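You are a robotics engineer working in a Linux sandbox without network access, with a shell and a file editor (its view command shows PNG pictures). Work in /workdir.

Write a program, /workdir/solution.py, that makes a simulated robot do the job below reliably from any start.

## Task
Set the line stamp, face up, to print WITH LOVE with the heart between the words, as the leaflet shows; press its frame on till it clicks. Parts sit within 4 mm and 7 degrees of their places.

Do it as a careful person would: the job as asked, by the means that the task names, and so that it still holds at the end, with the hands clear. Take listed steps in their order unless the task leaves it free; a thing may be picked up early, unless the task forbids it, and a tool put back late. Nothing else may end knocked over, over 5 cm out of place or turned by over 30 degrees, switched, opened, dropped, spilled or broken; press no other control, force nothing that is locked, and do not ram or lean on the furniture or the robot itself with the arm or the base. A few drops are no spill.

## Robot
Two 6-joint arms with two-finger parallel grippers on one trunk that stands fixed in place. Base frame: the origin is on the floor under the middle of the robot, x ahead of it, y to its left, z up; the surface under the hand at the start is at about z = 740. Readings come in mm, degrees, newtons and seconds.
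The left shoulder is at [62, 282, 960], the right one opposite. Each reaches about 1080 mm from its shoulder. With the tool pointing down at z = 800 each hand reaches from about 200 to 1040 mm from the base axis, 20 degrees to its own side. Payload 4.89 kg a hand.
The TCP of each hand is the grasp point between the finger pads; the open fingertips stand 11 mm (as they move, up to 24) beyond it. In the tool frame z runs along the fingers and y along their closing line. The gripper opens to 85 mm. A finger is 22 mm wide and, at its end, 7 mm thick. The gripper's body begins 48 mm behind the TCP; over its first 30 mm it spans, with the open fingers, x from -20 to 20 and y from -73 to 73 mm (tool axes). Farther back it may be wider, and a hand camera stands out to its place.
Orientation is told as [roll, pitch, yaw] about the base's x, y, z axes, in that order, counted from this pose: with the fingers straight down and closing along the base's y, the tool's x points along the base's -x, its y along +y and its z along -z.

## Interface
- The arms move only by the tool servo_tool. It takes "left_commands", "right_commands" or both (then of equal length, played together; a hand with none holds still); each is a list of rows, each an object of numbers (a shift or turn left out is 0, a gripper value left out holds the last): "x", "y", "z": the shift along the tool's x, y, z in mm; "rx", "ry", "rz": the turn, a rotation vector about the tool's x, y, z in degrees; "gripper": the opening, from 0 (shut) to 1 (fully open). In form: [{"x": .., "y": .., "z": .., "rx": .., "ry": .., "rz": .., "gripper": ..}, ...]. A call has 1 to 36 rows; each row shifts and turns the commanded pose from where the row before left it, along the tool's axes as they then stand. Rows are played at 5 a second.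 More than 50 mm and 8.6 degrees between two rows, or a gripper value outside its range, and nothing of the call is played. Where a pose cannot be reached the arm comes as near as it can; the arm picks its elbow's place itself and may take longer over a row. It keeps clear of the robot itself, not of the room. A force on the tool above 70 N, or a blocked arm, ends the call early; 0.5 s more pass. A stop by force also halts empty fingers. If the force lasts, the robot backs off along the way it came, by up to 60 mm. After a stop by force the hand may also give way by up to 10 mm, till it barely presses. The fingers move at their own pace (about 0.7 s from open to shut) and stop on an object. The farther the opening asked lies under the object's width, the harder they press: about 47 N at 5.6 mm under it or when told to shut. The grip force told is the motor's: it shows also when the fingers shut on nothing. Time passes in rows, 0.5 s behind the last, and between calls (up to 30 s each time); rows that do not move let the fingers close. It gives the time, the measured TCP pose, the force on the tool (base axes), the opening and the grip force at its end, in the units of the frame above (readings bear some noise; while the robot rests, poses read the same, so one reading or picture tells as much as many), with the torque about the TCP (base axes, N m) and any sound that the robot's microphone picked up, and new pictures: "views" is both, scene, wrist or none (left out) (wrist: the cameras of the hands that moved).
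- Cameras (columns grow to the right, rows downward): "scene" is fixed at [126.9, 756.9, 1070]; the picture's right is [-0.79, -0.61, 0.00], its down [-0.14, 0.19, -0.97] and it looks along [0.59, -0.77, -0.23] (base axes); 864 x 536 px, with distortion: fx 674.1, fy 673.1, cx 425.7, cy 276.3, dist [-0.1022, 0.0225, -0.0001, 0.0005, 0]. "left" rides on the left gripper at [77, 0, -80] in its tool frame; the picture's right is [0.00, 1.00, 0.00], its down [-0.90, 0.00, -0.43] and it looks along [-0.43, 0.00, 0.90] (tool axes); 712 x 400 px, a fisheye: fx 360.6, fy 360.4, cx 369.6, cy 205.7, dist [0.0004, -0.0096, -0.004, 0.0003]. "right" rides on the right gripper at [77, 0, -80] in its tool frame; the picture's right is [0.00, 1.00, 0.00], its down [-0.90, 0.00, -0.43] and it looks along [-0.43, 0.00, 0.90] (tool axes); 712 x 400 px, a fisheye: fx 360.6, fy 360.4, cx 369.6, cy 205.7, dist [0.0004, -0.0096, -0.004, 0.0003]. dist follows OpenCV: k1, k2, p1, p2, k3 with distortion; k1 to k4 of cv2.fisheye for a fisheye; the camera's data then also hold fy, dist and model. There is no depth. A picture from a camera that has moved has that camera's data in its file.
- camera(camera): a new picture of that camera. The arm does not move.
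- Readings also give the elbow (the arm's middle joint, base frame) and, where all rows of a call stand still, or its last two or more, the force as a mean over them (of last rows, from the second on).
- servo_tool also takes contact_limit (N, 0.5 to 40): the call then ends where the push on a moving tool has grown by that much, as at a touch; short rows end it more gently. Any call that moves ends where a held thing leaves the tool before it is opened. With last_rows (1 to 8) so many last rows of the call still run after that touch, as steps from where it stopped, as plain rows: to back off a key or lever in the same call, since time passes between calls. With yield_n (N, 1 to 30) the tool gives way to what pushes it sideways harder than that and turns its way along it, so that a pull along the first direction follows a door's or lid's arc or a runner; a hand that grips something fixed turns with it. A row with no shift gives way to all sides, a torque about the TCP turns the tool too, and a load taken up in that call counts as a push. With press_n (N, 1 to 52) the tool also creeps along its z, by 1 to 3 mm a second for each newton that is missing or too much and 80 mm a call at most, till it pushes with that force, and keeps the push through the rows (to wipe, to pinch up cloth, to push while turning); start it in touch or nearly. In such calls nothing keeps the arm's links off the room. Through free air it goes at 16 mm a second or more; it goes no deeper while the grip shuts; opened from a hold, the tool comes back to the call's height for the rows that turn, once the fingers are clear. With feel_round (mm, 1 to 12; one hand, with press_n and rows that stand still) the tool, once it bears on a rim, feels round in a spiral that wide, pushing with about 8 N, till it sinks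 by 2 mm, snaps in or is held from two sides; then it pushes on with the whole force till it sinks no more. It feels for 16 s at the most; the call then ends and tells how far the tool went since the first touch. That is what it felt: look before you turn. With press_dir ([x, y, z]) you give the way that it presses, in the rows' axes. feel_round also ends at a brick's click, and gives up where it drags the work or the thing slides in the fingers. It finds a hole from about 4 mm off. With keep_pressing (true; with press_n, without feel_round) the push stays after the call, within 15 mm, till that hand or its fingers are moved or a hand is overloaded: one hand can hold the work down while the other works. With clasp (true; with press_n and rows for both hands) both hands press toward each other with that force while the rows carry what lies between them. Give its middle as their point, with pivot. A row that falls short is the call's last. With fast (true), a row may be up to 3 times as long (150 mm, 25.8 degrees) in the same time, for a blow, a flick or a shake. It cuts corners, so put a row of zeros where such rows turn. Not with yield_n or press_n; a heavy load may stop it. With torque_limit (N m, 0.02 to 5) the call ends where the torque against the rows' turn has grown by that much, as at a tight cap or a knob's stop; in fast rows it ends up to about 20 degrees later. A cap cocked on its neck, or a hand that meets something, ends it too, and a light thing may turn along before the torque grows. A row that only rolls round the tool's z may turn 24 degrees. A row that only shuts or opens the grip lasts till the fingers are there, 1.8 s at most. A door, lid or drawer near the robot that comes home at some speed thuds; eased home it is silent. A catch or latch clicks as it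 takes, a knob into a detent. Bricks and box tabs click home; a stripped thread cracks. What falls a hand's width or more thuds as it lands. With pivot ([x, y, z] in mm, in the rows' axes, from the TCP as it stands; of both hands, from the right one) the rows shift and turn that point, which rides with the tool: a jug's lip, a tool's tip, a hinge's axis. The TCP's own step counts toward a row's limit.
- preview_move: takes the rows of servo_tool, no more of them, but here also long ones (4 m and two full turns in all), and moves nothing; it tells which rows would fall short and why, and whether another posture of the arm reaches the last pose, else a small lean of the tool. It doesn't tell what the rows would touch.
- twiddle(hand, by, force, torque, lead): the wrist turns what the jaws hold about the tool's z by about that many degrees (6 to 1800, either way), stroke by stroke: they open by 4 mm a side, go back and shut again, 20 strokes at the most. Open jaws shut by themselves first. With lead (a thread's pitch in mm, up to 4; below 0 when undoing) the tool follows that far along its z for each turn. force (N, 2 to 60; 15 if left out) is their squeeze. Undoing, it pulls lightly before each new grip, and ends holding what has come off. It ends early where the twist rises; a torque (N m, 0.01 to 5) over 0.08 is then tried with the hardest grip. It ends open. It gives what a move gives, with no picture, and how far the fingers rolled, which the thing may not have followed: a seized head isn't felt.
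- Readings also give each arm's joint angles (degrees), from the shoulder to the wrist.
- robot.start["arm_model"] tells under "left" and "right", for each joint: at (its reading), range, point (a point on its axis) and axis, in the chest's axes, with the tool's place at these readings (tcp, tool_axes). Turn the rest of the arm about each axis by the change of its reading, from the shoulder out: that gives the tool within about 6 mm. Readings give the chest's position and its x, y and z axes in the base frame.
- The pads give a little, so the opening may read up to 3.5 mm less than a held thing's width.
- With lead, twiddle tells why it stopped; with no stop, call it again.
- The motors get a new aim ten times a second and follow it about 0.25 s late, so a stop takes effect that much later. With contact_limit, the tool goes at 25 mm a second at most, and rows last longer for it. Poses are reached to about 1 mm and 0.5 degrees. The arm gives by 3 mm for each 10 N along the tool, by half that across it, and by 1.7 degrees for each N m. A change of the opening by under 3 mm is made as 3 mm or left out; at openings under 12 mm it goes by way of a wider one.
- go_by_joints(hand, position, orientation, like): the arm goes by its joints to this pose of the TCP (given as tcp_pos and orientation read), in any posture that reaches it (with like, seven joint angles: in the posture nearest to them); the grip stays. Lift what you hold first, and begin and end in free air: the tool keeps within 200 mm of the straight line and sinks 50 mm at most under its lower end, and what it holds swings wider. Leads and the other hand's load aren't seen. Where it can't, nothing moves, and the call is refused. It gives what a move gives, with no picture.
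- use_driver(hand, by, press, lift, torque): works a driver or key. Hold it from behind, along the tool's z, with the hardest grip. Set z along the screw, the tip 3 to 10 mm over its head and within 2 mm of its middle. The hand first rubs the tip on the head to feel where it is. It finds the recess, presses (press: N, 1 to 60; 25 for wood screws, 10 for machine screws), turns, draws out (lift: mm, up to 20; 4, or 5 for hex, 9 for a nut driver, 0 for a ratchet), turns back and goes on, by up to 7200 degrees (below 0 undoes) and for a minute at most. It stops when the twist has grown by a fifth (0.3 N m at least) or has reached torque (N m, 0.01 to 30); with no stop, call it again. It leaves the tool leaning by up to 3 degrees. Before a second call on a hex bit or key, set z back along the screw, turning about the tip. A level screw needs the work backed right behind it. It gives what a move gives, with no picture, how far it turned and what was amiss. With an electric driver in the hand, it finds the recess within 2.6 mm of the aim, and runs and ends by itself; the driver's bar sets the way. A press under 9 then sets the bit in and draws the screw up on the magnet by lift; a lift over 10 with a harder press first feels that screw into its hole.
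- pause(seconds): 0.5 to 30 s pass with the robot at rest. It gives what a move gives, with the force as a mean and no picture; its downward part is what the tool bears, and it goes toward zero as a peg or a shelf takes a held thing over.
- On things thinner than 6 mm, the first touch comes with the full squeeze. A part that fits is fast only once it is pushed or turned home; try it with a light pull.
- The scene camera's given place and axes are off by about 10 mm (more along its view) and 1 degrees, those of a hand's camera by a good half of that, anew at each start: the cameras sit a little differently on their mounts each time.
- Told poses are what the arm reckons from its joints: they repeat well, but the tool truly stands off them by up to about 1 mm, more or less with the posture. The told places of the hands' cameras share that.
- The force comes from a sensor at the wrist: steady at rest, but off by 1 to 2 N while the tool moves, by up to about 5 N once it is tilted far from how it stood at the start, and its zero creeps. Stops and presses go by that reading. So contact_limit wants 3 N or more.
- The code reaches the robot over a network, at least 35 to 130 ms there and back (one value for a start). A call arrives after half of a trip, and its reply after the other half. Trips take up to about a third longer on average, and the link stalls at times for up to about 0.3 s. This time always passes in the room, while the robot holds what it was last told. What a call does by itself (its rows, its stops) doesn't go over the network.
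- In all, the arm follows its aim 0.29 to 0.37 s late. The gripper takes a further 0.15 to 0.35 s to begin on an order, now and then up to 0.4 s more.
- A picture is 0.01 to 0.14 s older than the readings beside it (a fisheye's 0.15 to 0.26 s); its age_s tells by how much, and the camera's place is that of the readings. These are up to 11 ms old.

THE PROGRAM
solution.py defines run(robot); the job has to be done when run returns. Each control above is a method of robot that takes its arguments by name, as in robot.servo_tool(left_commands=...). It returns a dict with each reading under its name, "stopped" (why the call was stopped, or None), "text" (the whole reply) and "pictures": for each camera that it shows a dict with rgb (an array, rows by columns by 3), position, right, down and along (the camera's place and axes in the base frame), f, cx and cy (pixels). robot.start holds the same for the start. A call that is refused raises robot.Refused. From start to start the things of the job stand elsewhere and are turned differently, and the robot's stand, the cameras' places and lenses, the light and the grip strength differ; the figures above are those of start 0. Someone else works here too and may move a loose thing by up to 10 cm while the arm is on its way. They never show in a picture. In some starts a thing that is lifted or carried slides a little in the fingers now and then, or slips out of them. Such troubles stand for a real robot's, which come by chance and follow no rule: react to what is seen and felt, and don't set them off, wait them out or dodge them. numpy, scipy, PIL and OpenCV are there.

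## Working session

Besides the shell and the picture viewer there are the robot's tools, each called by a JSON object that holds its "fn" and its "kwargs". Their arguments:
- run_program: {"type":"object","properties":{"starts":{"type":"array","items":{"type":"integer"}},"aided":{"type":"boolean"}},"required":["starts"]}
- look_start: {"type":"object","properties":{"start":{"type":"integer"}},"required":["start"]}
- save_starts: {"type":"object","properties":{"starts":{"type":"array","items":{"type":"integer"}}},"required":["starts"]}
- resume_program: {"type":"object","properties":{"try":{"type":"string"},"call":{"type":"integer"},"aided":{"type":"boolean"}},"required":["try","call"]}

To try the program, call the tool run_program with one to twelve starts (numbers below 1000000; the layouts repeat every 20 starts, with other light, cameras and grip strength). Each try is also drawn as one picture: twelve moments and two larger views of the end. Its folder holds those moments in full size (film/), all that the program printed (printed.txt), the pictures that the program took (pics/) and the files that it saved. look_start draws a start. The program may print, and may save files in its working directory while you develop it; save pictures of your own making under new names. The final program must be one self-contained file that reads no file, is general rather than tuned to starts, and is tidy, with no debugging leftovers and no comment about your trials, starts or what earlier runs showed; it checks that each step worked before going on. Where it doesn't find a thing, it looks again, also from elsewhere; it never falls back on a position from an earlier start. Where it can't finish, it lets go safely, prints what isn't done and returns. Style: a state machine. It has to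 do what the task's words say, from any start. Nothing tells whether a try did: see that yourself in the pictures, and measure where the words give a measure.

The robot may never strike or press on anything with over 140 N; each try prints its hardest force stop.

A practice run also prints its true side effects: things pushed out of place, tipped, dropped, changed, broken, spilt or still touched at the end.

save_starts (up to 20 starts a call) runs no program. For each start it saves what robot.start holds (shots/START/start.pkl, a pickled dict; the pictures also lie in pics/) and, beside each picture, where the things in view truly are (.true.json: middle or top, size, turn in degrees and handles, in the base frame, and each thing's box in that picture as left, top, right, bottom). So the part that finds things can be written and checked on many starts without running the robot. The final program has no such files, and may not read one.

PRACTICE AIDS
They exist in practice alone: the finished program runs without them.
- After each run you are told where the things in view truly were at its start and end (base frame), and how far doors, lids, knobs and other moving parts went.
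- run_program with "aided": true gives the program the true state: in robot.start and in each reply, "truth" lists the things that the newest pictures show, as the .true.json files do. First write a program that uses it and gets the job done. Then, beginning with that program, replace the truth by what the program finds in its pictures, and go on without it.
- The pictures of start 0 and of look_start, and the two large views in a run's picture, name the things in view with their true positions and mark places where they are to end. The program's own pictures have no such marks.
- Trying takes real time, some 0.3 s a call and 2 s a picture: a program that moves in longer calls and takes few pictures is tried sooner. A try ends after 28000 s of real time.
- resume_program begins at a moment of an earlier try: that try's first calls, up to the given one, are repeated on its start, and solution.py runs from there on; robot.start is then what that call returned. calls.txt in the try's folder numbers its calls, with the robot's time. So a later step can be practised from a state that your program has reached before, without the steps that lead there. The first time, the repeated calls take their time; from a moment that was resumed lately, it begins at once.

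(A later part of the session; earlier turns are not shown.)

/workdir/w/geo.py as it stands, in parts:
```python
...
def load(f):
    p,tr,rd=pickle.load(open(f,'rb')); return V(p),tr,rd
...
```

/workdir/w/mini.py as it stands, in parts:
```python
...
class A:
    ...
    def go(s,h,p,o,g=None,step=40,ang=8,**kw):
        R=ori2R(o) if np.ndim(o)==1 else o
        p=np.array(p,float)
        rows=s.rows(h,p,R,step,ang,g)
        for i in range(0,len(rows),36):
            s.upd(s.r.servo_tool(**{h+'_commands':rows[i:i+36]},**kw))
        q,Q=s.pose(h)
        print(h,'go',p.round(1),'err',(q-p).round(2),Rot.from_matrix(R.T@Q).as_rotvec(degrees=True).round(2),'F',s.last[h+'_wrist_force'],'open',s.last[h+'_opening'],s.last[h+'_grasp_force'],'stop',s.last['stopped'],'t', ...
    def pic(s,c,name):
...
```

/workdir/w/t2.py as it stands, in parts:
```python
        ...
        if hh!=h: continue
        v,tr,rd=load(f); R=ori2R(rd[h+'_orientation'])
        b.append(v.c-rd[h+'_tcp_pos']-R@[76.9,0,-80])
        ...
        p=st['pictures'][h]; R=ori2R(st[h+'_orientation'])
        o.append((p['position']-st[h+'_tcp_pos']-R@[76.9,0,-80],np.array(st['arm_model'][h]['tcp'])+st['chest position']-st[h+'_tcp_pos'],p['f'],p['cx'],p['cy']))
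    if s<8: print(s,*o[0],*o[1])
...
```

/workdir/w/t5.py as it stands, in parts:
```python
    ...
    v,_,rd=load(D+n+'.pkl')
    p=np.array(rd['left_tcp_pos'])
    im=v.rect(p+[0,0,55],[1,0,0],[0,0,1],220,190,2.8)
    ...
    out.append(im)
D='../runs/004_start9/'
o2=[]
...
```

View /workdir/w/a.png

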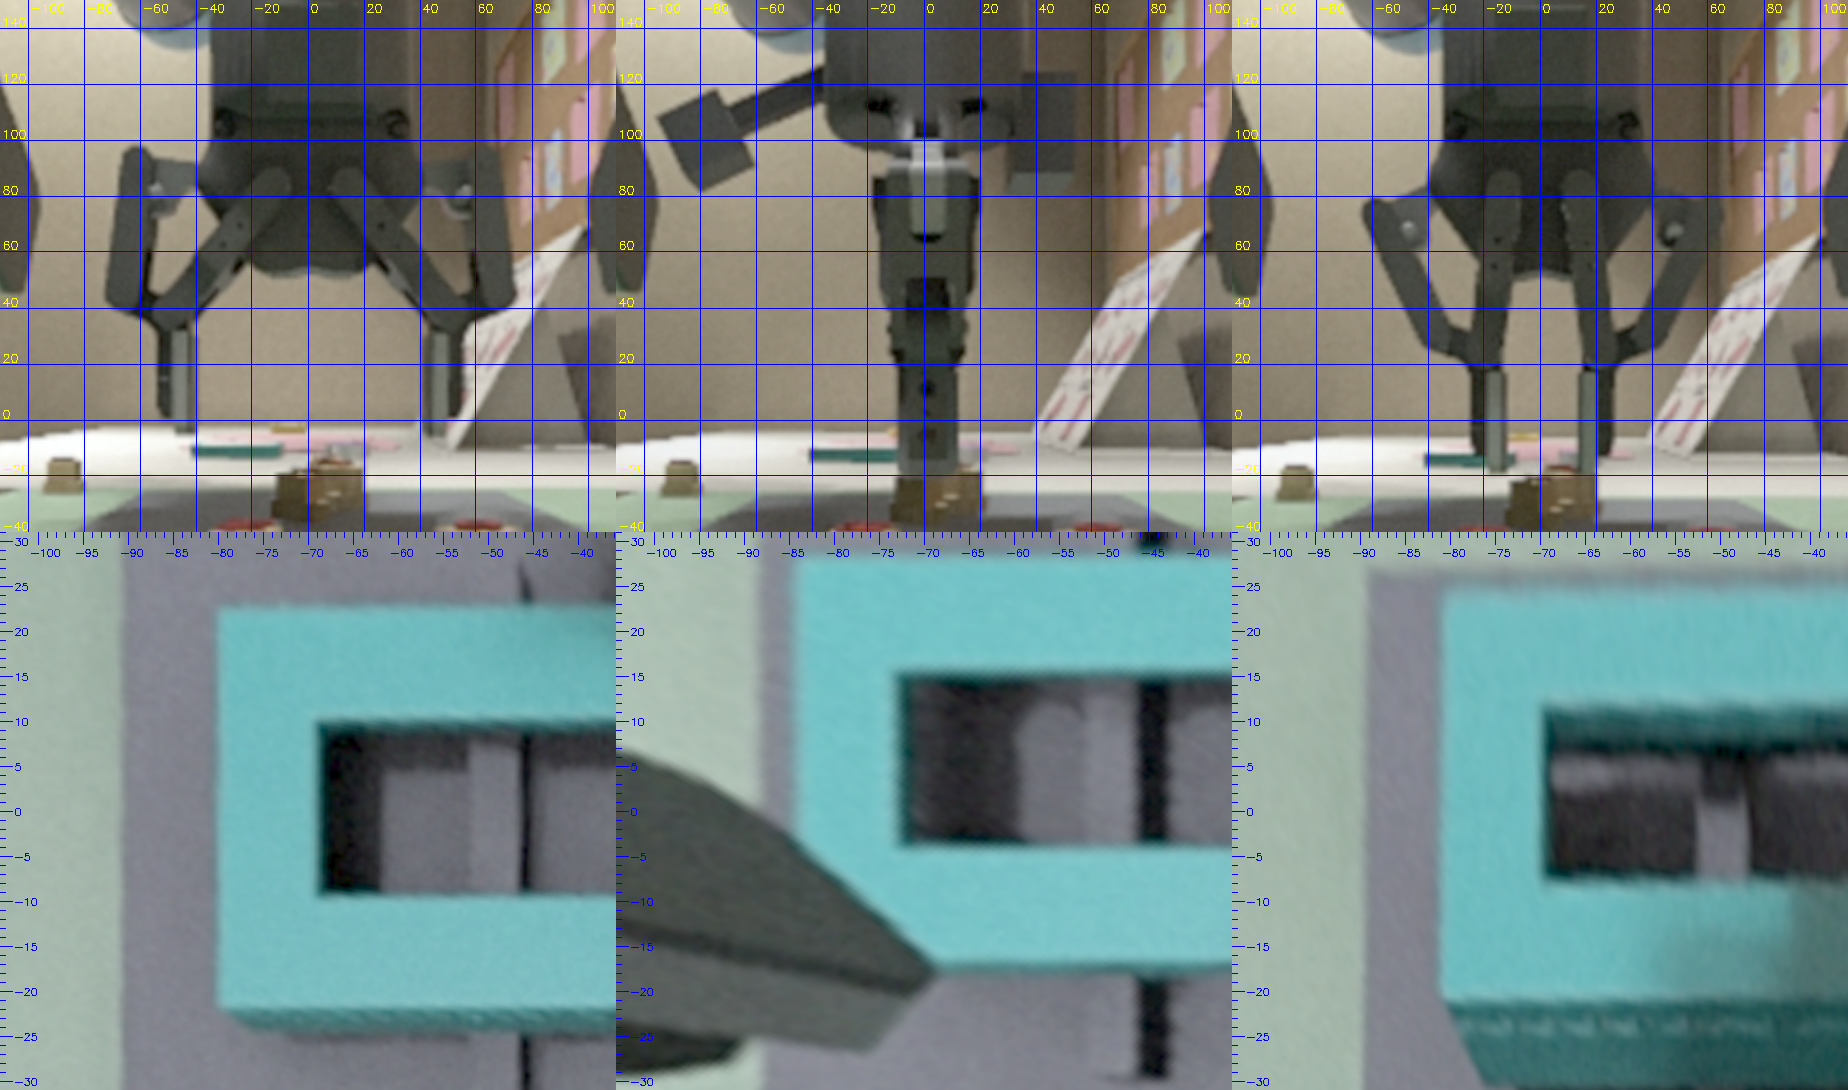

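```bash
mkdir -p /workdir/src; cd /workdir/src; cat > a_base.py <<'EOF'
"""Sets the line stamp to print WITH <heart> LOVE and presses its frame on.

The hand cameras find every part by fitting its known shape to the edges in
their pictures. A state machine (class Job) sets the blocks in the leaflet's
order, looks at the result of each step, and ends with the frame.

Lengths are in mm, angles in degrees, forces in N. Poses are 4 x 4 matrices.
"""
import itertools
from collections import Counter, namedtuple
from dataclasses import dataclass, field

import cv2
import numpy as np
from scipy.spatial.transform import Rotation

# ---------------------------------------------------------------------- poses


def shift(x=0.0, y=0.0, z=0.0):
    pose = np.eye(4)
    pose[:3, 3] = x, y, z
    return pose


def turn(x=0.0, y=0.0, z=0.0):
    """The pose of a rotation vector."""
    pose = np.eye(4)
    pose[:3, :3] = cv2.Rodrigues(np.radians([x, y, z]).astype(float))[0]
    return pose


def inverse(pose):
    result = np.eye(4)
    result[:3, :3] = pose[:3, :3].T
    result[:3, 3] = -pose[:3, :3].T @ pose[:3, 3]
    return result


def apply(pose, points):
    return np.asarray(points, float) @ pose[:3, :3].T + pose[:3, 3]


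def rotation_vector(pose):
    return Rotation.from_matrix(pose[:3, :3]).as_rotvec(degrees=True)


def norm(vectors):
    return np.linalg.norm(vectors, axis=-1)


def wrap(angle):
    return (angle + 180.0) % 360.0 - 180.0


def heading(vector):
    return np.degrees(np.arctan2(vector[1], vector[0]))


def slope(axis):
    """The angle between a unit vector and the vertical."""
    return np.degrees(np.arccos(np.clip(axis[2], -1.0, 1.0)))


def level(position, yaw):
    return shift(*position) @ turn(z=yaw)


def raised(pose, height):
    return shift(z=height) @ pose


def near(pose, other, distance, angle):
    step = inverse(pose) @ other
    return norm(step[:3, 3]) < distance and norm(rotation_vector(step)) < angle


# --------------------------------------------------------------------- shapes

TABLE = 740.0
BOARD_THICKNESS = 6.0

# A block's origin is the middle of its underside; its glyph's top points to +y.
WIDTHS = {"W": 22, "I": 12, "T": 16, "H": 18, "heart": 20,
          "L": 14, "O": 19, "V": 17, "E": 15}
ORDER = list(WIDTHS)
SAME_WHEN_TURNED = {"I", "H", "O"}
FOOT_DEPTH, FOOT_HEIGHT = 25.0, 9.0
NECK_DEPTH, NECK_HEIGHT = 18.6, 22.6
BLOCK_HEIGHT = 24.0
GLYPH_HEIGHT, STROKE = 14.6, 2.6

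# The mount's and the frame's origins are the middles of their undersides.
OUTSIDE = np.array([178.8, 46.0])
RIM = np.array([166.8, 33.0])
CHANNEL = np.array([154.8, 25.6])
FLOOR_HEIGHT, LEDGE_HEIGHT, RIM_HEIGHT = 15.0, 18.0, 24.0
WINDOW = np.array([155.6, 19.6])
SKIRT_HEIGHT, FRAME_HEIGHT = 6.0, 9.0

# Weights on the logarithms of red, green and blue that pick out a material.
WOOD = np.array([1.0, 0.0, -1.0])
RED = np.array([1.0, -1.0, 0.0])
TEAL = np.array([-1.0, 0.5, 0.5])
BLACK = np.array([-0.2, -0.2, -0.2])


def box(length, depth, bottom, top):
    return [[-length / 2, -depth / 2, bottom], [length / 2, depth / 2, top]]


def ring(outer, inner, bottom, top):
    """Four boxes round a rectangular hole."""
    (a, b), (c, d) = outer / 2, inner / 2
    return [[[-a, d, bottom], [a, b, top]], [[-a, -b, bottom], [a, -d, top]],
            [[c, -d, bottom], [a, d, top]], [[-a, -d, bottom], [-c, d, top]]]


def corners(boxes):
    return np.array([list(itertools.product(*np.transpose(b))) for b in boxes])


GLYPH_PIXELS, GLYPH_SPAN = 10, 32


def draw_glyph(name):
    """The mirrored glyph as a mask; its columns go with x, its rows with y."""
    ticks = (np.arange(GLYPH_SPAN * GLYPH_PIXELS) + 0.5) / GLYPH_PIXELS
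    x, y = np.meshgrid(ticks - GLYPH_SPAN / 2, ticks - GLYPH_SPAN / 2)
    a, b, r = WIDTHS[name] / 2 - 2, GLYPH_HEIGHT / 2, STROKE / 2
    within = (abs(x) < a) & (abs(y) < b)
    top, bottom = y > b - STROKE, y < STROKE - b
    stem, spine, bar = abs(x) < r, x > a - STROKE, abs(y) < r

    def strokes(*path):
        mask = np.zeros(x.shape, bool)
        for (x0, y0), (x1, y1) in itertools.pairwise(path):
            dx, dy, px, py = x1 - x0, y1 - y0, abs(x) - x0, y - y0
            t = np.clip((px * dx + py * dy) / (dx * dx + dy * dy), 0, 1)
            mask |= np.hypot(px - t * dx, py - t * dy) < r
        return mask

    if name == "heart":
        t = np.linspace(0, 2 * np.pi, 100)
        curve = np.c_[a * np.sin(t) ** 3,
                      (13 * np.cos(t) - 5 * np.cos(2 * t) - 2 * np.cos(3 * t)
                       - np.cos(4 * t) + 2.5) * b / 14.5]
        pixels = np.int32((curve + GLYPH_SPAN / 2) * GLYPH_PIXELS)
        return cv2.fillPoly(np.zeros(x.shape, np.uint8), [pixels], 1) > 0
    if name == "O":
        return ((np.hypot(x / a, y / b) < 1)
                & (np.hypot(x / (a - STROKE), y / (b - STROKE)) > 1))
    if name == "V":
        return strokes((a - r, b - r), (0, r - b))
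    if name == "W":
        return strokes((a - r, b - r), ((a - r) / 2, r - b), (0, b / 2))
    return within & {"I": stem | top | bottom,
                     "T": stem | top,
                     "H": bar | (abs(x) > a - STROKE),
                     "L": spine | bottom,
                     "E": spine | top | bottom | (bar & (x > 1.5 - a))}[name]


class Shape:
    """A union of boxes, with points and directions along its edges."""

    def __init__(self, boxes, tint, spacing, glyph=None):
        self.boxes = np.array(boxes, float)
        self.tint = tint
        self.middle = (self.boxes[:, 0].min(0) + self.boxes[:, 1].max(0)) / 2
        self.corners = corners(self.boxes)
        self.points, self.tangents = self._edges(spacing)
        self.glyph = glyph
        self.outline, self.outward = self._outline(glyph, spacing)

    def contains(self, points):
        points = points[:, None]
        return ((points > self.boxes[:, 0]) & (points < self.boxes[:, 1])).all(2).any(1)

    def _edges(self, spacing):
        rows = []
        for (low, high), axis in itertools.product(self.boxes, range(3)):
            count = max(1, round((high[axis] - low[axis]) / spacing))
            ticks = [(low[k], high[k]) for k in range(3)]
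            ticks[axis] = np.linspace(low[axis], high[axis], 2 * count + 1)[1::2]
            points = np.array(list(itertools.product(*ticks)))
            u, tangent, v = np.roll(np.eye(3), 1 - axis, 0)
            filled = sum(self.contains(points + 0.05 * (i * u + j * v + 0.1 * tangent)) * 1
                         for i in (-1, 1) for j in (-1, 1))
            rows += [np.r_[point, tangent] for point in points[filled % 2 == 1]]
        rows = np.unique(np.round(rows, 3), axis=0)
        return rows[:, :3], rows[:, 3:]

    @staticmethod
    def _outline(glyph, spacing):
        if glyph is None:
            return np.zeros((0, 3)), np.zeros((0, 3))
        contours, _ = cv2.findContours(np.uint8(glyph), cv2.RETR_LIST, cv2.CHAIN_APPROX_NONE)
        pixels = np.vstack([c[::round(0.7 * spacing * GLYPH_PIXELS), 0] for c in contours])
        down, right = np.gradient(cv2.GaussianBlur(np.float32(glyph), (0, 0), 3))
        at = pixels[:, 1], pixels[:, 0]
        outward = -np.c_[right[at], down[at], np.zeros(len(pixels))]
        outward /= norm(outward)[:, None] + 1e-9
        flat = (pixels + 0.5) / GLYPH_PIXELS - GLYPH_SPAN / 2
        points = np.c_[flat, np.full(len(pixels), BLOCK_HEIGHT)]
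        return points + outward * 0.5 / GLYPH_PIXELS, outward


BLOCKS = {name: Shape([box(width, FOOT_DEPTH, 0, FOOT_HEIGHT),
                       box(width, NECK_DEPTH, FOOT_HEIGHT, NECK_HEIGHT)],
                      WOOD, 1.5, draw_glyph(name))
          for name, width in WIDTHS.items()}
MOUNT = Shape([box(*OUTSIDE, 0, FLOOR_HEIGHT)]
              + ring(OUTSIDE, CHANNEL, FLOOR_HEIGHT, LEDGE_HEIGHT)
              + ring(RIM, CHANNEL, LEDGE_HEIGHT, RIM_HEIGHT), WOOD, 2.5)
FRAME = Shape(ring(OUTSIDE, RIM, 0, SKIRT_HEIGHT)
              + ring(OUTSIDE, WINDOW, SKIRT_HEIGHT, FRAME_HEIGHT), TEAL, 2.5)

# The hand, in the tool's frame.
FULL_OPENING = 85.0
FINGER_WIDTH, FINGER_LENGTH, TIP_THICKNESS, FINGER_THICKNESS = 22.0, 37.5, 7.0, 13.0
FINGER_LINK = 57.2


def fingertip(opening):
    """How far the fingertips stand beyond the TCP: they swing on a link."""
    return 24.0 - FINGER_LINK + np.sqrt(FINGER_LINK ** 2 - (opening / 2 - 6.3) ** 2)


def finger_boxes(opening, thickness, margin=0.0):
    a, b, tip = FINGER_WIDTH / 2 + margin, opening / 2, fingertip(opening)
    return [[[-a, low, tip - FINGER_LENGTH], [a, low + thickness, tip + margin]]
            for low in (b, -b - thickness)]


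OPEN_FINGERS = Shape(finger_boxes(FULL_OPENING, TIP_THICKNESS), BLACK, 1.0)
EOF
cat > b_view.py <<'EOF'


# ---------------------------------------------------------------- edge fitting

Matches = namedtuple("Matches", "rows misses weights expected")
Fit = namedtuple("Fit", "pose score seen")

EDGE_FLOOR, EDGE_CLEAR = 0.012, 0.05
EDGE_NOISE = 1.0


def cast(eye, rays, bodies):
    """Depth, upward part of the face's normal and body index where rays first hit."""
    count = np.arange(len(rays))
    depth, up = np.full(len(rays), 1e6), np.zeros(len(rays))
    index = np.full(len(rays), -1)
    for number, (pose, boxes) in enumerate(bodies):
        local = rays @ pose[:3, :3]
        local[abs(local) < 1e-9] = 1e-9
        spans = (np.asarray(boxes) - apply(inverse(pose), eye)) / local[:, None, None]
        enter, leave = spans.min(2), spans.max(2).min(2)
        first = np.where((enter.max(2) < leave) & (leave > 0), enter.max(2), 1e6)
        best = first.argmin(1)
        axis = enter[count, best].argmax(1)
        nearer = first[count, best] < depth
        depth[nearer] = first[count, best][nearer]
        up[nearer] = (-np.sign(local[count, axis]) * pose[2, axis])[nearer]
        index[nearer] = number
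    return depth, up, index


class View:
    """A picture from a hand's fisheye camera, with where the hand stood."""

    def __init__(self, picture, hand):
        self.hand, self.tool, self.opening = hand, hand.pose.copy(), hand.opening
        self.focal = np.array([picture["f"], picture["fy"]])
        self.centre = np.array([picture["cx"], picture["cy"]])
        self.lens = np.r_[np.asarray(picture["dist"])[::-1], 1.0]
        self.image = cv2.GaussianBlur(np.float32(picture["rgb"]), (0, 0), 0.7)
        self.size = np.array(self.image.shape[1::-1])

    @property
    def camera(self):
        return self.tool @ self.hand.camera

    @property
    def eye(self):
        return self.camera[:3, 3]

    def project(self, points):
        local = apply(inverse(self.camera), points)
        radius = norm(local[..., :2]) + 1e-9
        angle = np.minimum(np.arctan2(radius, local[..., 2]), 1.5)
        scale = angle * np.polyval(self.lens, angle ** 2) / radius
        return self.centre + self.focal * local[..., :2] * scale[..., None]

    def rays(self, pixels):
        flat = (pixels - self.centre) / self.focal
        angle = radius = norm(flat) + 1e-9
        for _ in range(4):
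            angle = radius / np.polyval(self.lens, angle ** 2)
        local = np.concatenate([flat * (np.sin(angle) / radius)[..., None],
                                np.cos(angle)[..., None]], -1)
        return local @ self.camera[:3, :3].T

    def on_plane(self, pixels, height):
        rays = self.rays(np.asarray(pixels, float))
        return self.eye + rays * ((height - self.eye[2]) / np.minimum(rays[..., 2:], -1e-3))

    def inside(self, pixels, margin):
        return (((pixels > margin) & (pixels < self.size - 1 - margin)).all(-1)
                & (norm((pixels - self.centre) / self.focal) < 1.0))

    def sample(self, pixels, image=None):
        return cv2.remap(self.image if image is None else image, np.float32(pixels), None,
                         cv2.INTER_LINEAR, borderMode=cv2.BORDER_REPLICATE)

    def own_hand(self):
        """The hand as a body that hides things."""
        knuckles = box(42, 150, -95, fingertip(self.opening) - FINGER_LENGTH + 2)
        return self.tool, finger_boxes(self.opening, FINGER_THICKNESS, 0.5) + [knuckles]

    def shows(self, points, others=(), margin=4):
        offsets = np.atleast_2d(points) - self.eye
        depth, _, _ = cast(self.eye, offsets / norm(offsets)[:, None],
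                           [self.own_hand(), *others])
        return (depth > norm(offsets)) & self.inside(self.project(np.atleast_2d(points)), margin)


def expected_edges(view, shape, pose, hiding):
    """The shape's visible edge points, and what the picture should do at each.

    Along an edge's normal, `brighter` is the sign of the change in brightness
    and `tinted` that of the change in `tint`; either is 0 where it is unknown.
    """
    eye = view.eye
    outline = shape.outline.copy()
    sight = apply(inverse(pose), eye) - outline
    outline[(sight * shape.outward).sum(1) > 0, 2] = NECK_HEIGHT + 0.1
    points = apply(pose, np.vstack([shape.points, outline]))
    tangents = np.vstack([shape.tangents, np.cross(shape.outward, [0, 0, 1])]) @ pose[:3, :3].T
    glyph = np.arange(len(points)) >= len(shape.points)
    distance, pixels = norm(points - eye), view.project(points)
    along = view.project(points + 0.1 * tangents) - pixels
    extent = norm(along) * distance / (0.1 * view.focal[0])
    shrunk = shape.boxes + [[0.02], [-0.02]]
    depth, _, _ = cast(eye, (points - eye) / distance[:, None], [(pose, shrunk), *hiding])
    keep = (depth > distance - 0.8) & view.inside(pixels, 4) & (extent > 0.25)
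    points, pixels, glyph, distance = points[keep], pixels[keep], glyph[keep], distance[keep]
    normals = along[keep][:, ::-1] * [1, -1] / norm(along[keep])[:, None]

    bodies = [(pose, shape.boxes), *hiding]
    (depth_a, up_a, body_a), (depth_b, up_b, body_b) = (
        cast(eye, view.rays(pixels + side * normals), bodies) for side in (-1.0, 1.0))
    tinted = (body_b == 0) * 1.0 - (body_a == 0)
    brighter = np.where(abs(up_b - up_a) > 0.4, np.sign(up_b - up_a),
                        np.sign(depth_a - depth_b) * (abs(depth_a - depth_b) > 4))
    brighter[tinted != 0] = 0
    weights = extent[keep].clip(0, 1) * np.where((tinted != 0) | (brighter != 0), 1.0, 0.2)
    tinted[glyph] = brighter[glyph] = -1.0
    brighter[glyph], weights[glyph] = 1.0, 1.0
    hidden = ((body_a > 0) & (depth_a < distance - 2)) | ((body_b > 0) & (depth_b < distance - 2))
    keep = ~hidden & ((body_a == 0) | (body_b == 0))
    tints = np.where(glyph[:, None], RED, shape.tint)
    return [a[keep] for a in (points, pixels, normals, brighter, tinted, tints, weights)]


def match_edges(view, shape, pose, reach, others=()):
    """Seeks each expected edge within `reach` pixels.

    The rows tell how an edge moves in the picture with a shift of the shape
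    and with a turn about its middle.
    """
    hiding = [*others] if shape is OPEN_FINGERS else [view.own_hand(), *others]
    points, pixels, normals, brighter, tinted, tints, expected = expected_edges(
        view, shape, pose, hiding)
    if shape is OPEN_FINGERS:
        expected = expected * (tinted != 0) * (
            apply(inverse(pose), points)[:, 2] > fingertip(FULL_OPENING) - 30)
    if len(points) == 0:
        return Matches(np.zeros((0, 6)), *np.zeros((3, 0)))
    offsets = np.arange(-reach - 2.5, reach + 2.6, 0.5)
    line = pixels[:, None] + offsets[:, None] * normals[:, None]
    sideways = normals[:, None, ::-1] * [1, -1]
    profile = sum(view.sample(line + side * sideways) for side in (-1.2, 0.0, 1.2)) / 3
    before, after = profile[:, :-8], profile[:, 8:]
    change = (profile[:, 5:-3] - profile[:, 3:-5]) / ((before + after).mean(2)[..., None] / 2 + 30)
    strength = np.where(brighter[:, None] != 0, brighter[:, None] * change.mean(2),
                        norm(change) / np.sqrt(3)).clip(0)
    tint = (np.log((after + 8) / (before + 8)) * tints[:, None]).sum(2) * tinted[:, None]
    merit = np.sqrt(strength) * np.where(tinted[:, None] != 0, (0.3 + tint / 0.25).clip(0.1, 1), 1)
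    peaks = (strength[:, 1:-1] >= strength[:, :-2]) & (strength[:, 1:-1] > strength[:, 2:])
    offsets = offsets[5:-5]
    merit = merit[:, 1:-1] * peaks * np.exp(-0.8 * (offsets / reach) ** 2)
    count, best = np.arange(len(points)), merit.argmax(1)
    left, peak, right = (strength[count, best + k] for k in range(3))
    misses = offsets[best] + 0.25 * ((right - left) / (2 * peak - left - right + 1e-9)).clip(-1, 1)
    weights = ((peak - EDGE_FLOOR) / (EDGE_CLEAR - EDGE_FLOOR)).clip(0, 1) * peaks[count, best]
    weights *= np.where(tinted != 0, (0.5 + tint[count, best + 1] / 0.2).clip(0.1, 1), 1)
    slopes = np.stack([((view.project(points + 0.1 * axis) - pixels) * normals).sum(1) / 0.1
                       for axis in np.eye(3)], 1)
    arms = points - apply(pose, shape.middle)
    rows = np.hstack([slopes, np.radians(np.cross(arms, slopes))])
    return Matches(rows, misses, weights * expected, expected)


def robust_solve(rows, misses, weights, softness, slack, drift):
    """The step that best explains the misses; `slack` holds it and `drift` near zero."""
    stiffness = 1.0 / np.asarray(slack, float) ** 2
    step = np.zeros(rows.shape[1])
    for _ in range(5):
        trust = weights / (1 + ((misses - rows @ step) / softness) ** 2) / EDGE_NOISE ** 2
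        step = np.linalg.solve((rows.T * trust) @ rows + np.diag(stiffness),
                               (rows.T * trust) @ misses - stiffness * drift)
    return step


def nudged(shape, pose, step):
    """The pose shifted, and turned about the shape's middle, in the base's axes."""
    middle = apply(pose, shape.middle)
    return shift(*(middle + step[:3])) @ turn(*step[3:]) @ shift(*-middle) @ pose


def agreement(matches):
    """The share of the expected edges that the pictures show, and their number."""
    expected = sum(m.expected.sum() for m in matches)
    shown = sum((m.weights * np.exp(-(m.misses / 1.0) ** 2)).sum() for m in matches)
    return shown / max(expected, 1.0), expected


# How far a fit may move a thing: along x, y, z and about x, y, z.
FLAT = (30, 30, 0.01, 0.01, 0.01, 30)
NEARLY_FLAT = (30, 30, 0.5, 0.05, 0.05, 30)
FREE = (30, 30, 4, 15, 15, 30)


def fit(views, shape, pose, slack, reaches=(6, 4, 3, 2, 2), others=(), axes=np.eye(4)):
    """Refines a pose till the shape's edges lie on the pictures' edges.

    `slack` is given in the frame `axes`. The score is that of the last view.
    """
    basis = np.kron(np.eye(2), axes[:3, :3])
    drift = np.zeros(6)
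    for reach in reaches:
        matches = [match_edges(view, shape, pose, reach, others) for view in views]
        rows, misses, weights, _ = (np.concatenate(part) for part in zip(*matches))
        step = robust_solve(rows @ basis, misses, weights, reach / 3, slack, drift)
        drift += step
        pose = nudged(shape, pose, basis @ step)
    return Fit(pose, *agreement([match_edges(views[-1], shape, pose, 2, others)]))
EOF
cd ../w; cat > dev.py <<'EOF'
import pickle,glob,sys,time,json
import numpy as np, cv2
np.set_printoptions(precision=2,suppress=True,linewidth=200)
_src=''.join(open(f).read() for f in sorted(glob.glob('/workdir/src/[a-y]_*.py')))
exec(compile(_src,'sol','exec'),globals())
DOWN0=np.diag([-1.,1,-1,1])
def tp(pos,ori):
    T=np.eye(4); T[:3,:3]=Rotation.from_euler('xyz',ori,degrees=True).as_matrix(); T[:3,3]=pos; return T@DOWN0
CAM0=np.eye(4); CAM0[:3,3]=[76.9,0,-80]; _a=np.radians(25.5); CAM0[:3,:3]=np.array([[0,1,0],[-np.cos(_a),0,-np.sin(_a)],[-np.sin(_a),0,np.cos(_a)]]).T
class FH:
    def __init__(s): s.camera=CAM0.copy(); s.opening=85.
def camT(p):
    T=np.eye(4); R=np.array([p['right'],p['down'],p['along']],float).T; u,_,vt=np.linalg.svd(R); T[:3,:3]=u@vt; T[:3,3]=p['position']; return T
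def oldview(f,hand,h='left',src='tcp'):
    p,tr,rd=pickle.load(open(f,'rb'))
    hand.pose=tp(rd[h+'_tcp_pos'],rd[h+'_orientation']) if src=='tcp' else camT(p)@inverse(CAM0)
    if src=='mix': hand.pose[:3,3]=rd[h+'_tcp_pos']
    hand.opening=rd[h+'_opening']
    v=View(p,hand); v.rgb=p['rgb']; return v,tr
def tpose(t):
    return level([t['centre'][0],t['centre'][1],t['foot_top_z'][0]],t['yaw'])
def overlay(v,items,sc=3,crop=None,others=(),gamma=.7):
    im=cv2.resize((255*(v.image/255.)**gamma).astype(np.uint8),None,fx=sc,fy=sc,interpolation=cv2.INTER_CUBIC)
    for shape,pose in items:
        hid=[] if shape is OPEN_FINGERS else [v.own_hand()]+[(p,s.boxes) for s,p in items if s is not shape and s is not OPEN_FINGERS]
        pts,px,n,br,ti,_,w=expected_edges(v,shape,pose,hid)
        for p,b,t in zip(px,br,ti):
            cv2.circle(im,tuple(np.int32(((p+.5)*sc-.5)*8)),8,(0,0,255) if t!=0 else (0,255,0) if b!=0 else (255,0,255),-1,cv2.LINE_AA,3)
    if crop is not None:
        c=np.int32(crop[0]*sc); r=int(crop[1]*sc); im=cv2.copyMakeBorder(im,2000,2000,2000,2000,0)[c[1]-r+2000:c[1]+r+2000,c[0]-r+2000:c[0]+r+2000]
    return np.ascontiguousarray(im)
def tile(ims,cols,f='/workdir/w/a.png'):
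    H=max(i.shape[0] for i in ims);W=max(i.shape[1] for i in ims)
    ims=[cv2.copyMakeBorder(i,0,H-i.shape[0],0,W-i.shape[1],0) for i in ims]
    while len(ims)%cols: ims.append(np.zeros_like(ims[0]))
    cv2.imwrite(f,np.vstack([np.hstack(ims[i:i+cols]) for i in range(0,len(ims),cols)])[:,:,::-1])
def joint(hand,groups,reaches,fingers=(),slack=(10,10,10,1,1,1)):
    """groups: list of [shape,pose,views,slack]"""
    n=6+6*len(groups); drift=np.zeros(n)
    for reach in reaches:
        R=[];M=[];W=[]
        for gi,g in list(enumerate(groups))+[(-1,[OPEN_FINGERS,None,fingers])]:
            for v in g[2]:
                pose=v.tool if gi<0 else g[1]
                m=match_edges(v,g[0],pose,reach)
                rows=np.zeros((len(m.rows),n))
                if gi>=0: rows[:,6+6*gi:12+6*gi]=m.rows
                arm=apply(pose,g[0].middle)-v.eye; C=v.camera[:3,:3]
                rows[:,:3]=-m.rows[:,:3]@C; rows[:,3:6]=-(m.rows[:,3:]+np.radians(np.cross(arm,m.rows[:,:3])))@C
                R.append(rows);M.append(m.misses);W.append(m.weights)
        R,M,W=map(np.concatenate,(R,M,W))
        st=robust_solve(R,M,W,reach/3,np.r_[slack,np.concatenate([g[3] for g in groups]) if groups else []],drift); drift+=st
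        hand.camera=hand.camera@shift(*st[:3])@turn(*st[3:6])
        for gi,g in enumerate(groups): g[1]=nudged(g[0],g[1],st[6+6*gi:12+6*gi])
    d=inverse(CAM0)@hand.camera
    r=M-R@st
    print('cam',d[:3,3],rotation_vector(d),'rms',np.sqrt((W*np.minimum(r*r,1)).sum()/W.sum()).round(4))
def edge_report(items,sym=(1,1,0)):
    """items: (shape,pose,view,key fn); solves the offset of each edge class"""
    acc={}
    for shape,pose,v,keyf in items:
        hid=[] if shape is OPEN_FINGERS else [v.own_hand()]
        pts=expected_edges(v,shape,pose,hid)[0]; m=match_edges(v,shape,pose,2)
        if not len(pts): continue
        L=apply(inverse(pose),pts); S=m.rows[:,:3]@pose[:3,:3]
        for l,s,mi,w in zip(L,S,m.misses,m.weights):
            d=norm(shape.points-l); k=d.argmin()
            if d[k]>.01: continue
            ax=int(shape.tangents[k].argmax()); sg=np.where(np.array(sym)>0,np.sign(l),1)
            key=keyf(ax,(l*sg).round(1)); 
            acc.setdefault(key,[]).append((np.delete(s*sg,ax),mi,w))
    for k in sorted(acc):
        A=np.array([a[0] for a in acc[k]]);b=np.array([a[1] for a in acc[k]]);w=np.array([a[2] for a in acc[k]])
        if w.sum()<8: continue
        x=robust_solve(A,b,w,.7,[1,1],np.zeros(2)); C=np.linalg.inv((A.T*w)@A+np.eye(2))
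        print(k,'n',len(b),'w %.2f'%w.mean(),'off',x,'sd',np.sqrt(np.diag(C))*.5)
kf=lambda ax,l:('xyz'[ax],)+tuple(float(q) for q in np.delete(l,ax))
EOF
cat > t6.py <<'EOF'
from dev import *
D='../runs/004_start9/'
for src in ['tcp','mix','cam']:
    h=FH(); h.camera=CAM0@shift(1.07,3.15,-.9)@turn(-.31,-.49,.45)
    vs=[oldview(D+f'm{i}.pkl',h,src=src)[0] for i in range(15)]
    tr=oldview(D+'m0.pkl',h)[1]
    g=[MOUNT,tpose(tr['stamp mount']),vs,(5,5,5,.01,.01,5)]
    t=time.time(); joint(h,[g],(6,4,3,2,2,2)); print(src,g[1][:3,3],heading(g[1][:3,0]),time.time()-t)
    dd=[]
    for v in vs:
        f=fit([v],MOUNT,g[1],FLAT,(3,2,2)); d=inverse(g[1])@f.pose; dd.append(np.r_[d[:2,3],rotation_vector(d)[2],f.score])
    print(np.array(dd).T)
edge_report([(MOUNT,g[1],v,kf) for v in vs])
fv=[oldview(D+'fing100.pkl',h)[0]]
edge_report([(OPEN_FINGERS,v.tool,v,kf) for v in vs],(0,1,0))
tile([overlay(vs[i],[(MOUNT,g[1]),(OPEN_FINGERS,vs[i].tool)],2.6) for i in (11,)]+[overlay(fv[0],[(OPEN_FINGERS,fv[0].tool)],2.6)[600:]],1)
EOF
python3 t6.py
```

```text
cam [ 0.68  3.26 -2.02] [-0.26 -0.35  0.4 ] rms 0.5474
tcp [772.18 -17.69 740.29] -90.48187185553617 0.8445885181427002
[[ 0.15  0.14  0.07 -0.08 -0.05 -0.05 -0.24  0.03  0.27 -0.27 -0.03  0.05  0.03 -0.14 -0.01]
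 [-0.14  0.17  0.09 -0.04 -0.05 -0.13  0.2  -0.06 -0.13  0.    0.01 -0.06 -0.02 -0.01  0.05]
 [-0.05  0.03  0.04 -0.09 -0.1  -0.02  0.    0.03  0.    0.03  0.05 -0.01 -0.01 -0.06  0.04]
 [ 0.62  0.68  0.73  0.63  0.68  0.72  0.65  0.65  0.77  0.67  0.79  0.72  0.62  0.66  0.74]]
cam [ 0.69  3.51 -2.08] [-0.2  -0.35  0.41] rms 0.54
mix [772.26 -17.74 740.35] -90.48202107346731 0.7931737899780273
[[ 0.17  0.16  0.03 -0.12  0.09 -0.03 -0.22 -0.    0.32 -0.27 -0.03  0.06 -0.06 -0.12 -0.06]
 [-0.08  0.14  0.05 -0.07 -0.03 -0.08  0.21 -0.12 -0.07  0.02 -0.   -0.   -0.08 -0.08  0.02]
 [-0.03  0.    0.02 -0.08 -0.07  0.03 -0.01 -0.01 -0.02  0.02  0.03  0.03  0.03 -0.02  0.04]
 [ 0.62  0.68  0.73  0.63  0.68  0.72  0.65  0.65  0.77  0.68  0.79  0.72  0.62  0.65  0.75]]
cam [ 0.81  3.42 -1.79] [-0.19 -0.41  0.42] rms 0.5389
cam [772.69 -17.18 740.69] -90.5045624593723 0.8075056076049805
[[-0.17  0.01 -0.07  0.02  0.16 -0.13 -0.35  0.07  0.06 -0.33  0.06 -0.01  0.15 -0.07  0.19]
 [-0.05  0.04  0.03 -0.08  0.05 -0.06  0.11 -0.07 -0.04  0.05 -0.01  0.11 -0.01 -0.11 -0.04]
 [-0.03 -0.    0.03 -0.07 -0.06  0.03 -0.01 -0.   -0.01  0.03  0.04  0.01  0.03 -0.03  0.03]
 [ 0.63  0.69  0.73  0.63  0.68  0.72  0.64  0.64  0.77  0.68  0.79  0.72  0.62  0.65  0.72]]
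('x', 12.8, 15.0) n 960 w 0.77 off [-0.07  0.32] sd [0.02 0.04]
('x', 12.8, 24.0) n 1663 w 0.86 off [ 0.19 -0.17] sd [0.01 0.02]
('x', 16.5, 18.0) n 752 w 0.52 off [-0.37 -0.64] sd [0.02 0.07]
('x', 16.5, 24.0) n 1750 w 0.85 off [-0.1  -0.14] sd [0.01 0.02]
('x', 23.0, 0.0) n 821 w 0.88 off [0.02 1.17] sd [0.02 0.06]
('x', 23.0, 18.0) n 1804 w 0.83 off [-0.02 -0.16] sd [0.01 0.02]
('y', 77.4, 15.0) n 212 w 0.90 off [-0.04  0.52] sd [0.04 0.08]
('y', 77.4, 24.0) n 245 w 0.96 off [ 0.25 -0.03] sd [0.02 0.04]
('y', 83.4, 18.0) n 24 w 0.61 off [-0.16  0.05] sd [0.19 0.47]
('y', 83.4, 24.0) n 279 w 0.75 off [-0.06  0.04] sd [0.02 0.04]
('y', 89.4, 0.0) n 36 w 0.76 off [-0.24  0.07] sd [0.14 0.48]
('y', 89.4, 18.0) n 390 w 0.95 off [ 0.06 -0.21] sd [0.02 0.04]
('z', 77.4, 12.8) n 78 w 0.23 off [0.54 0.36] sd [0.11 0.08]
('z', 83.4, 16.5) n 40 w 0.42 off [ 0.07 -0.22] sd [0.13 0.1 ]
('z', 89.4, 23.0) n 140 w 0.50 off [-0.17 -0.2 ] sd [0.07 0.05]
('x', 42.5, 11.1) n 660 w 0.67 off [ 0.37 -0.41] sd [0.19 0.42]
('y', 11.0, 11.1) n 210 w 0.05 off [0.22 0.15] sd [0.28 0.42]
('z', -11.0, 42.5) n 1140 w 0.56 off [ 0.64 -0.01] sd [0.39 0.19]
('z', 11.0, 49.5) n 1140 w 0.19 off [-0.22 -0.05] sd [0.37 0.29]
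```

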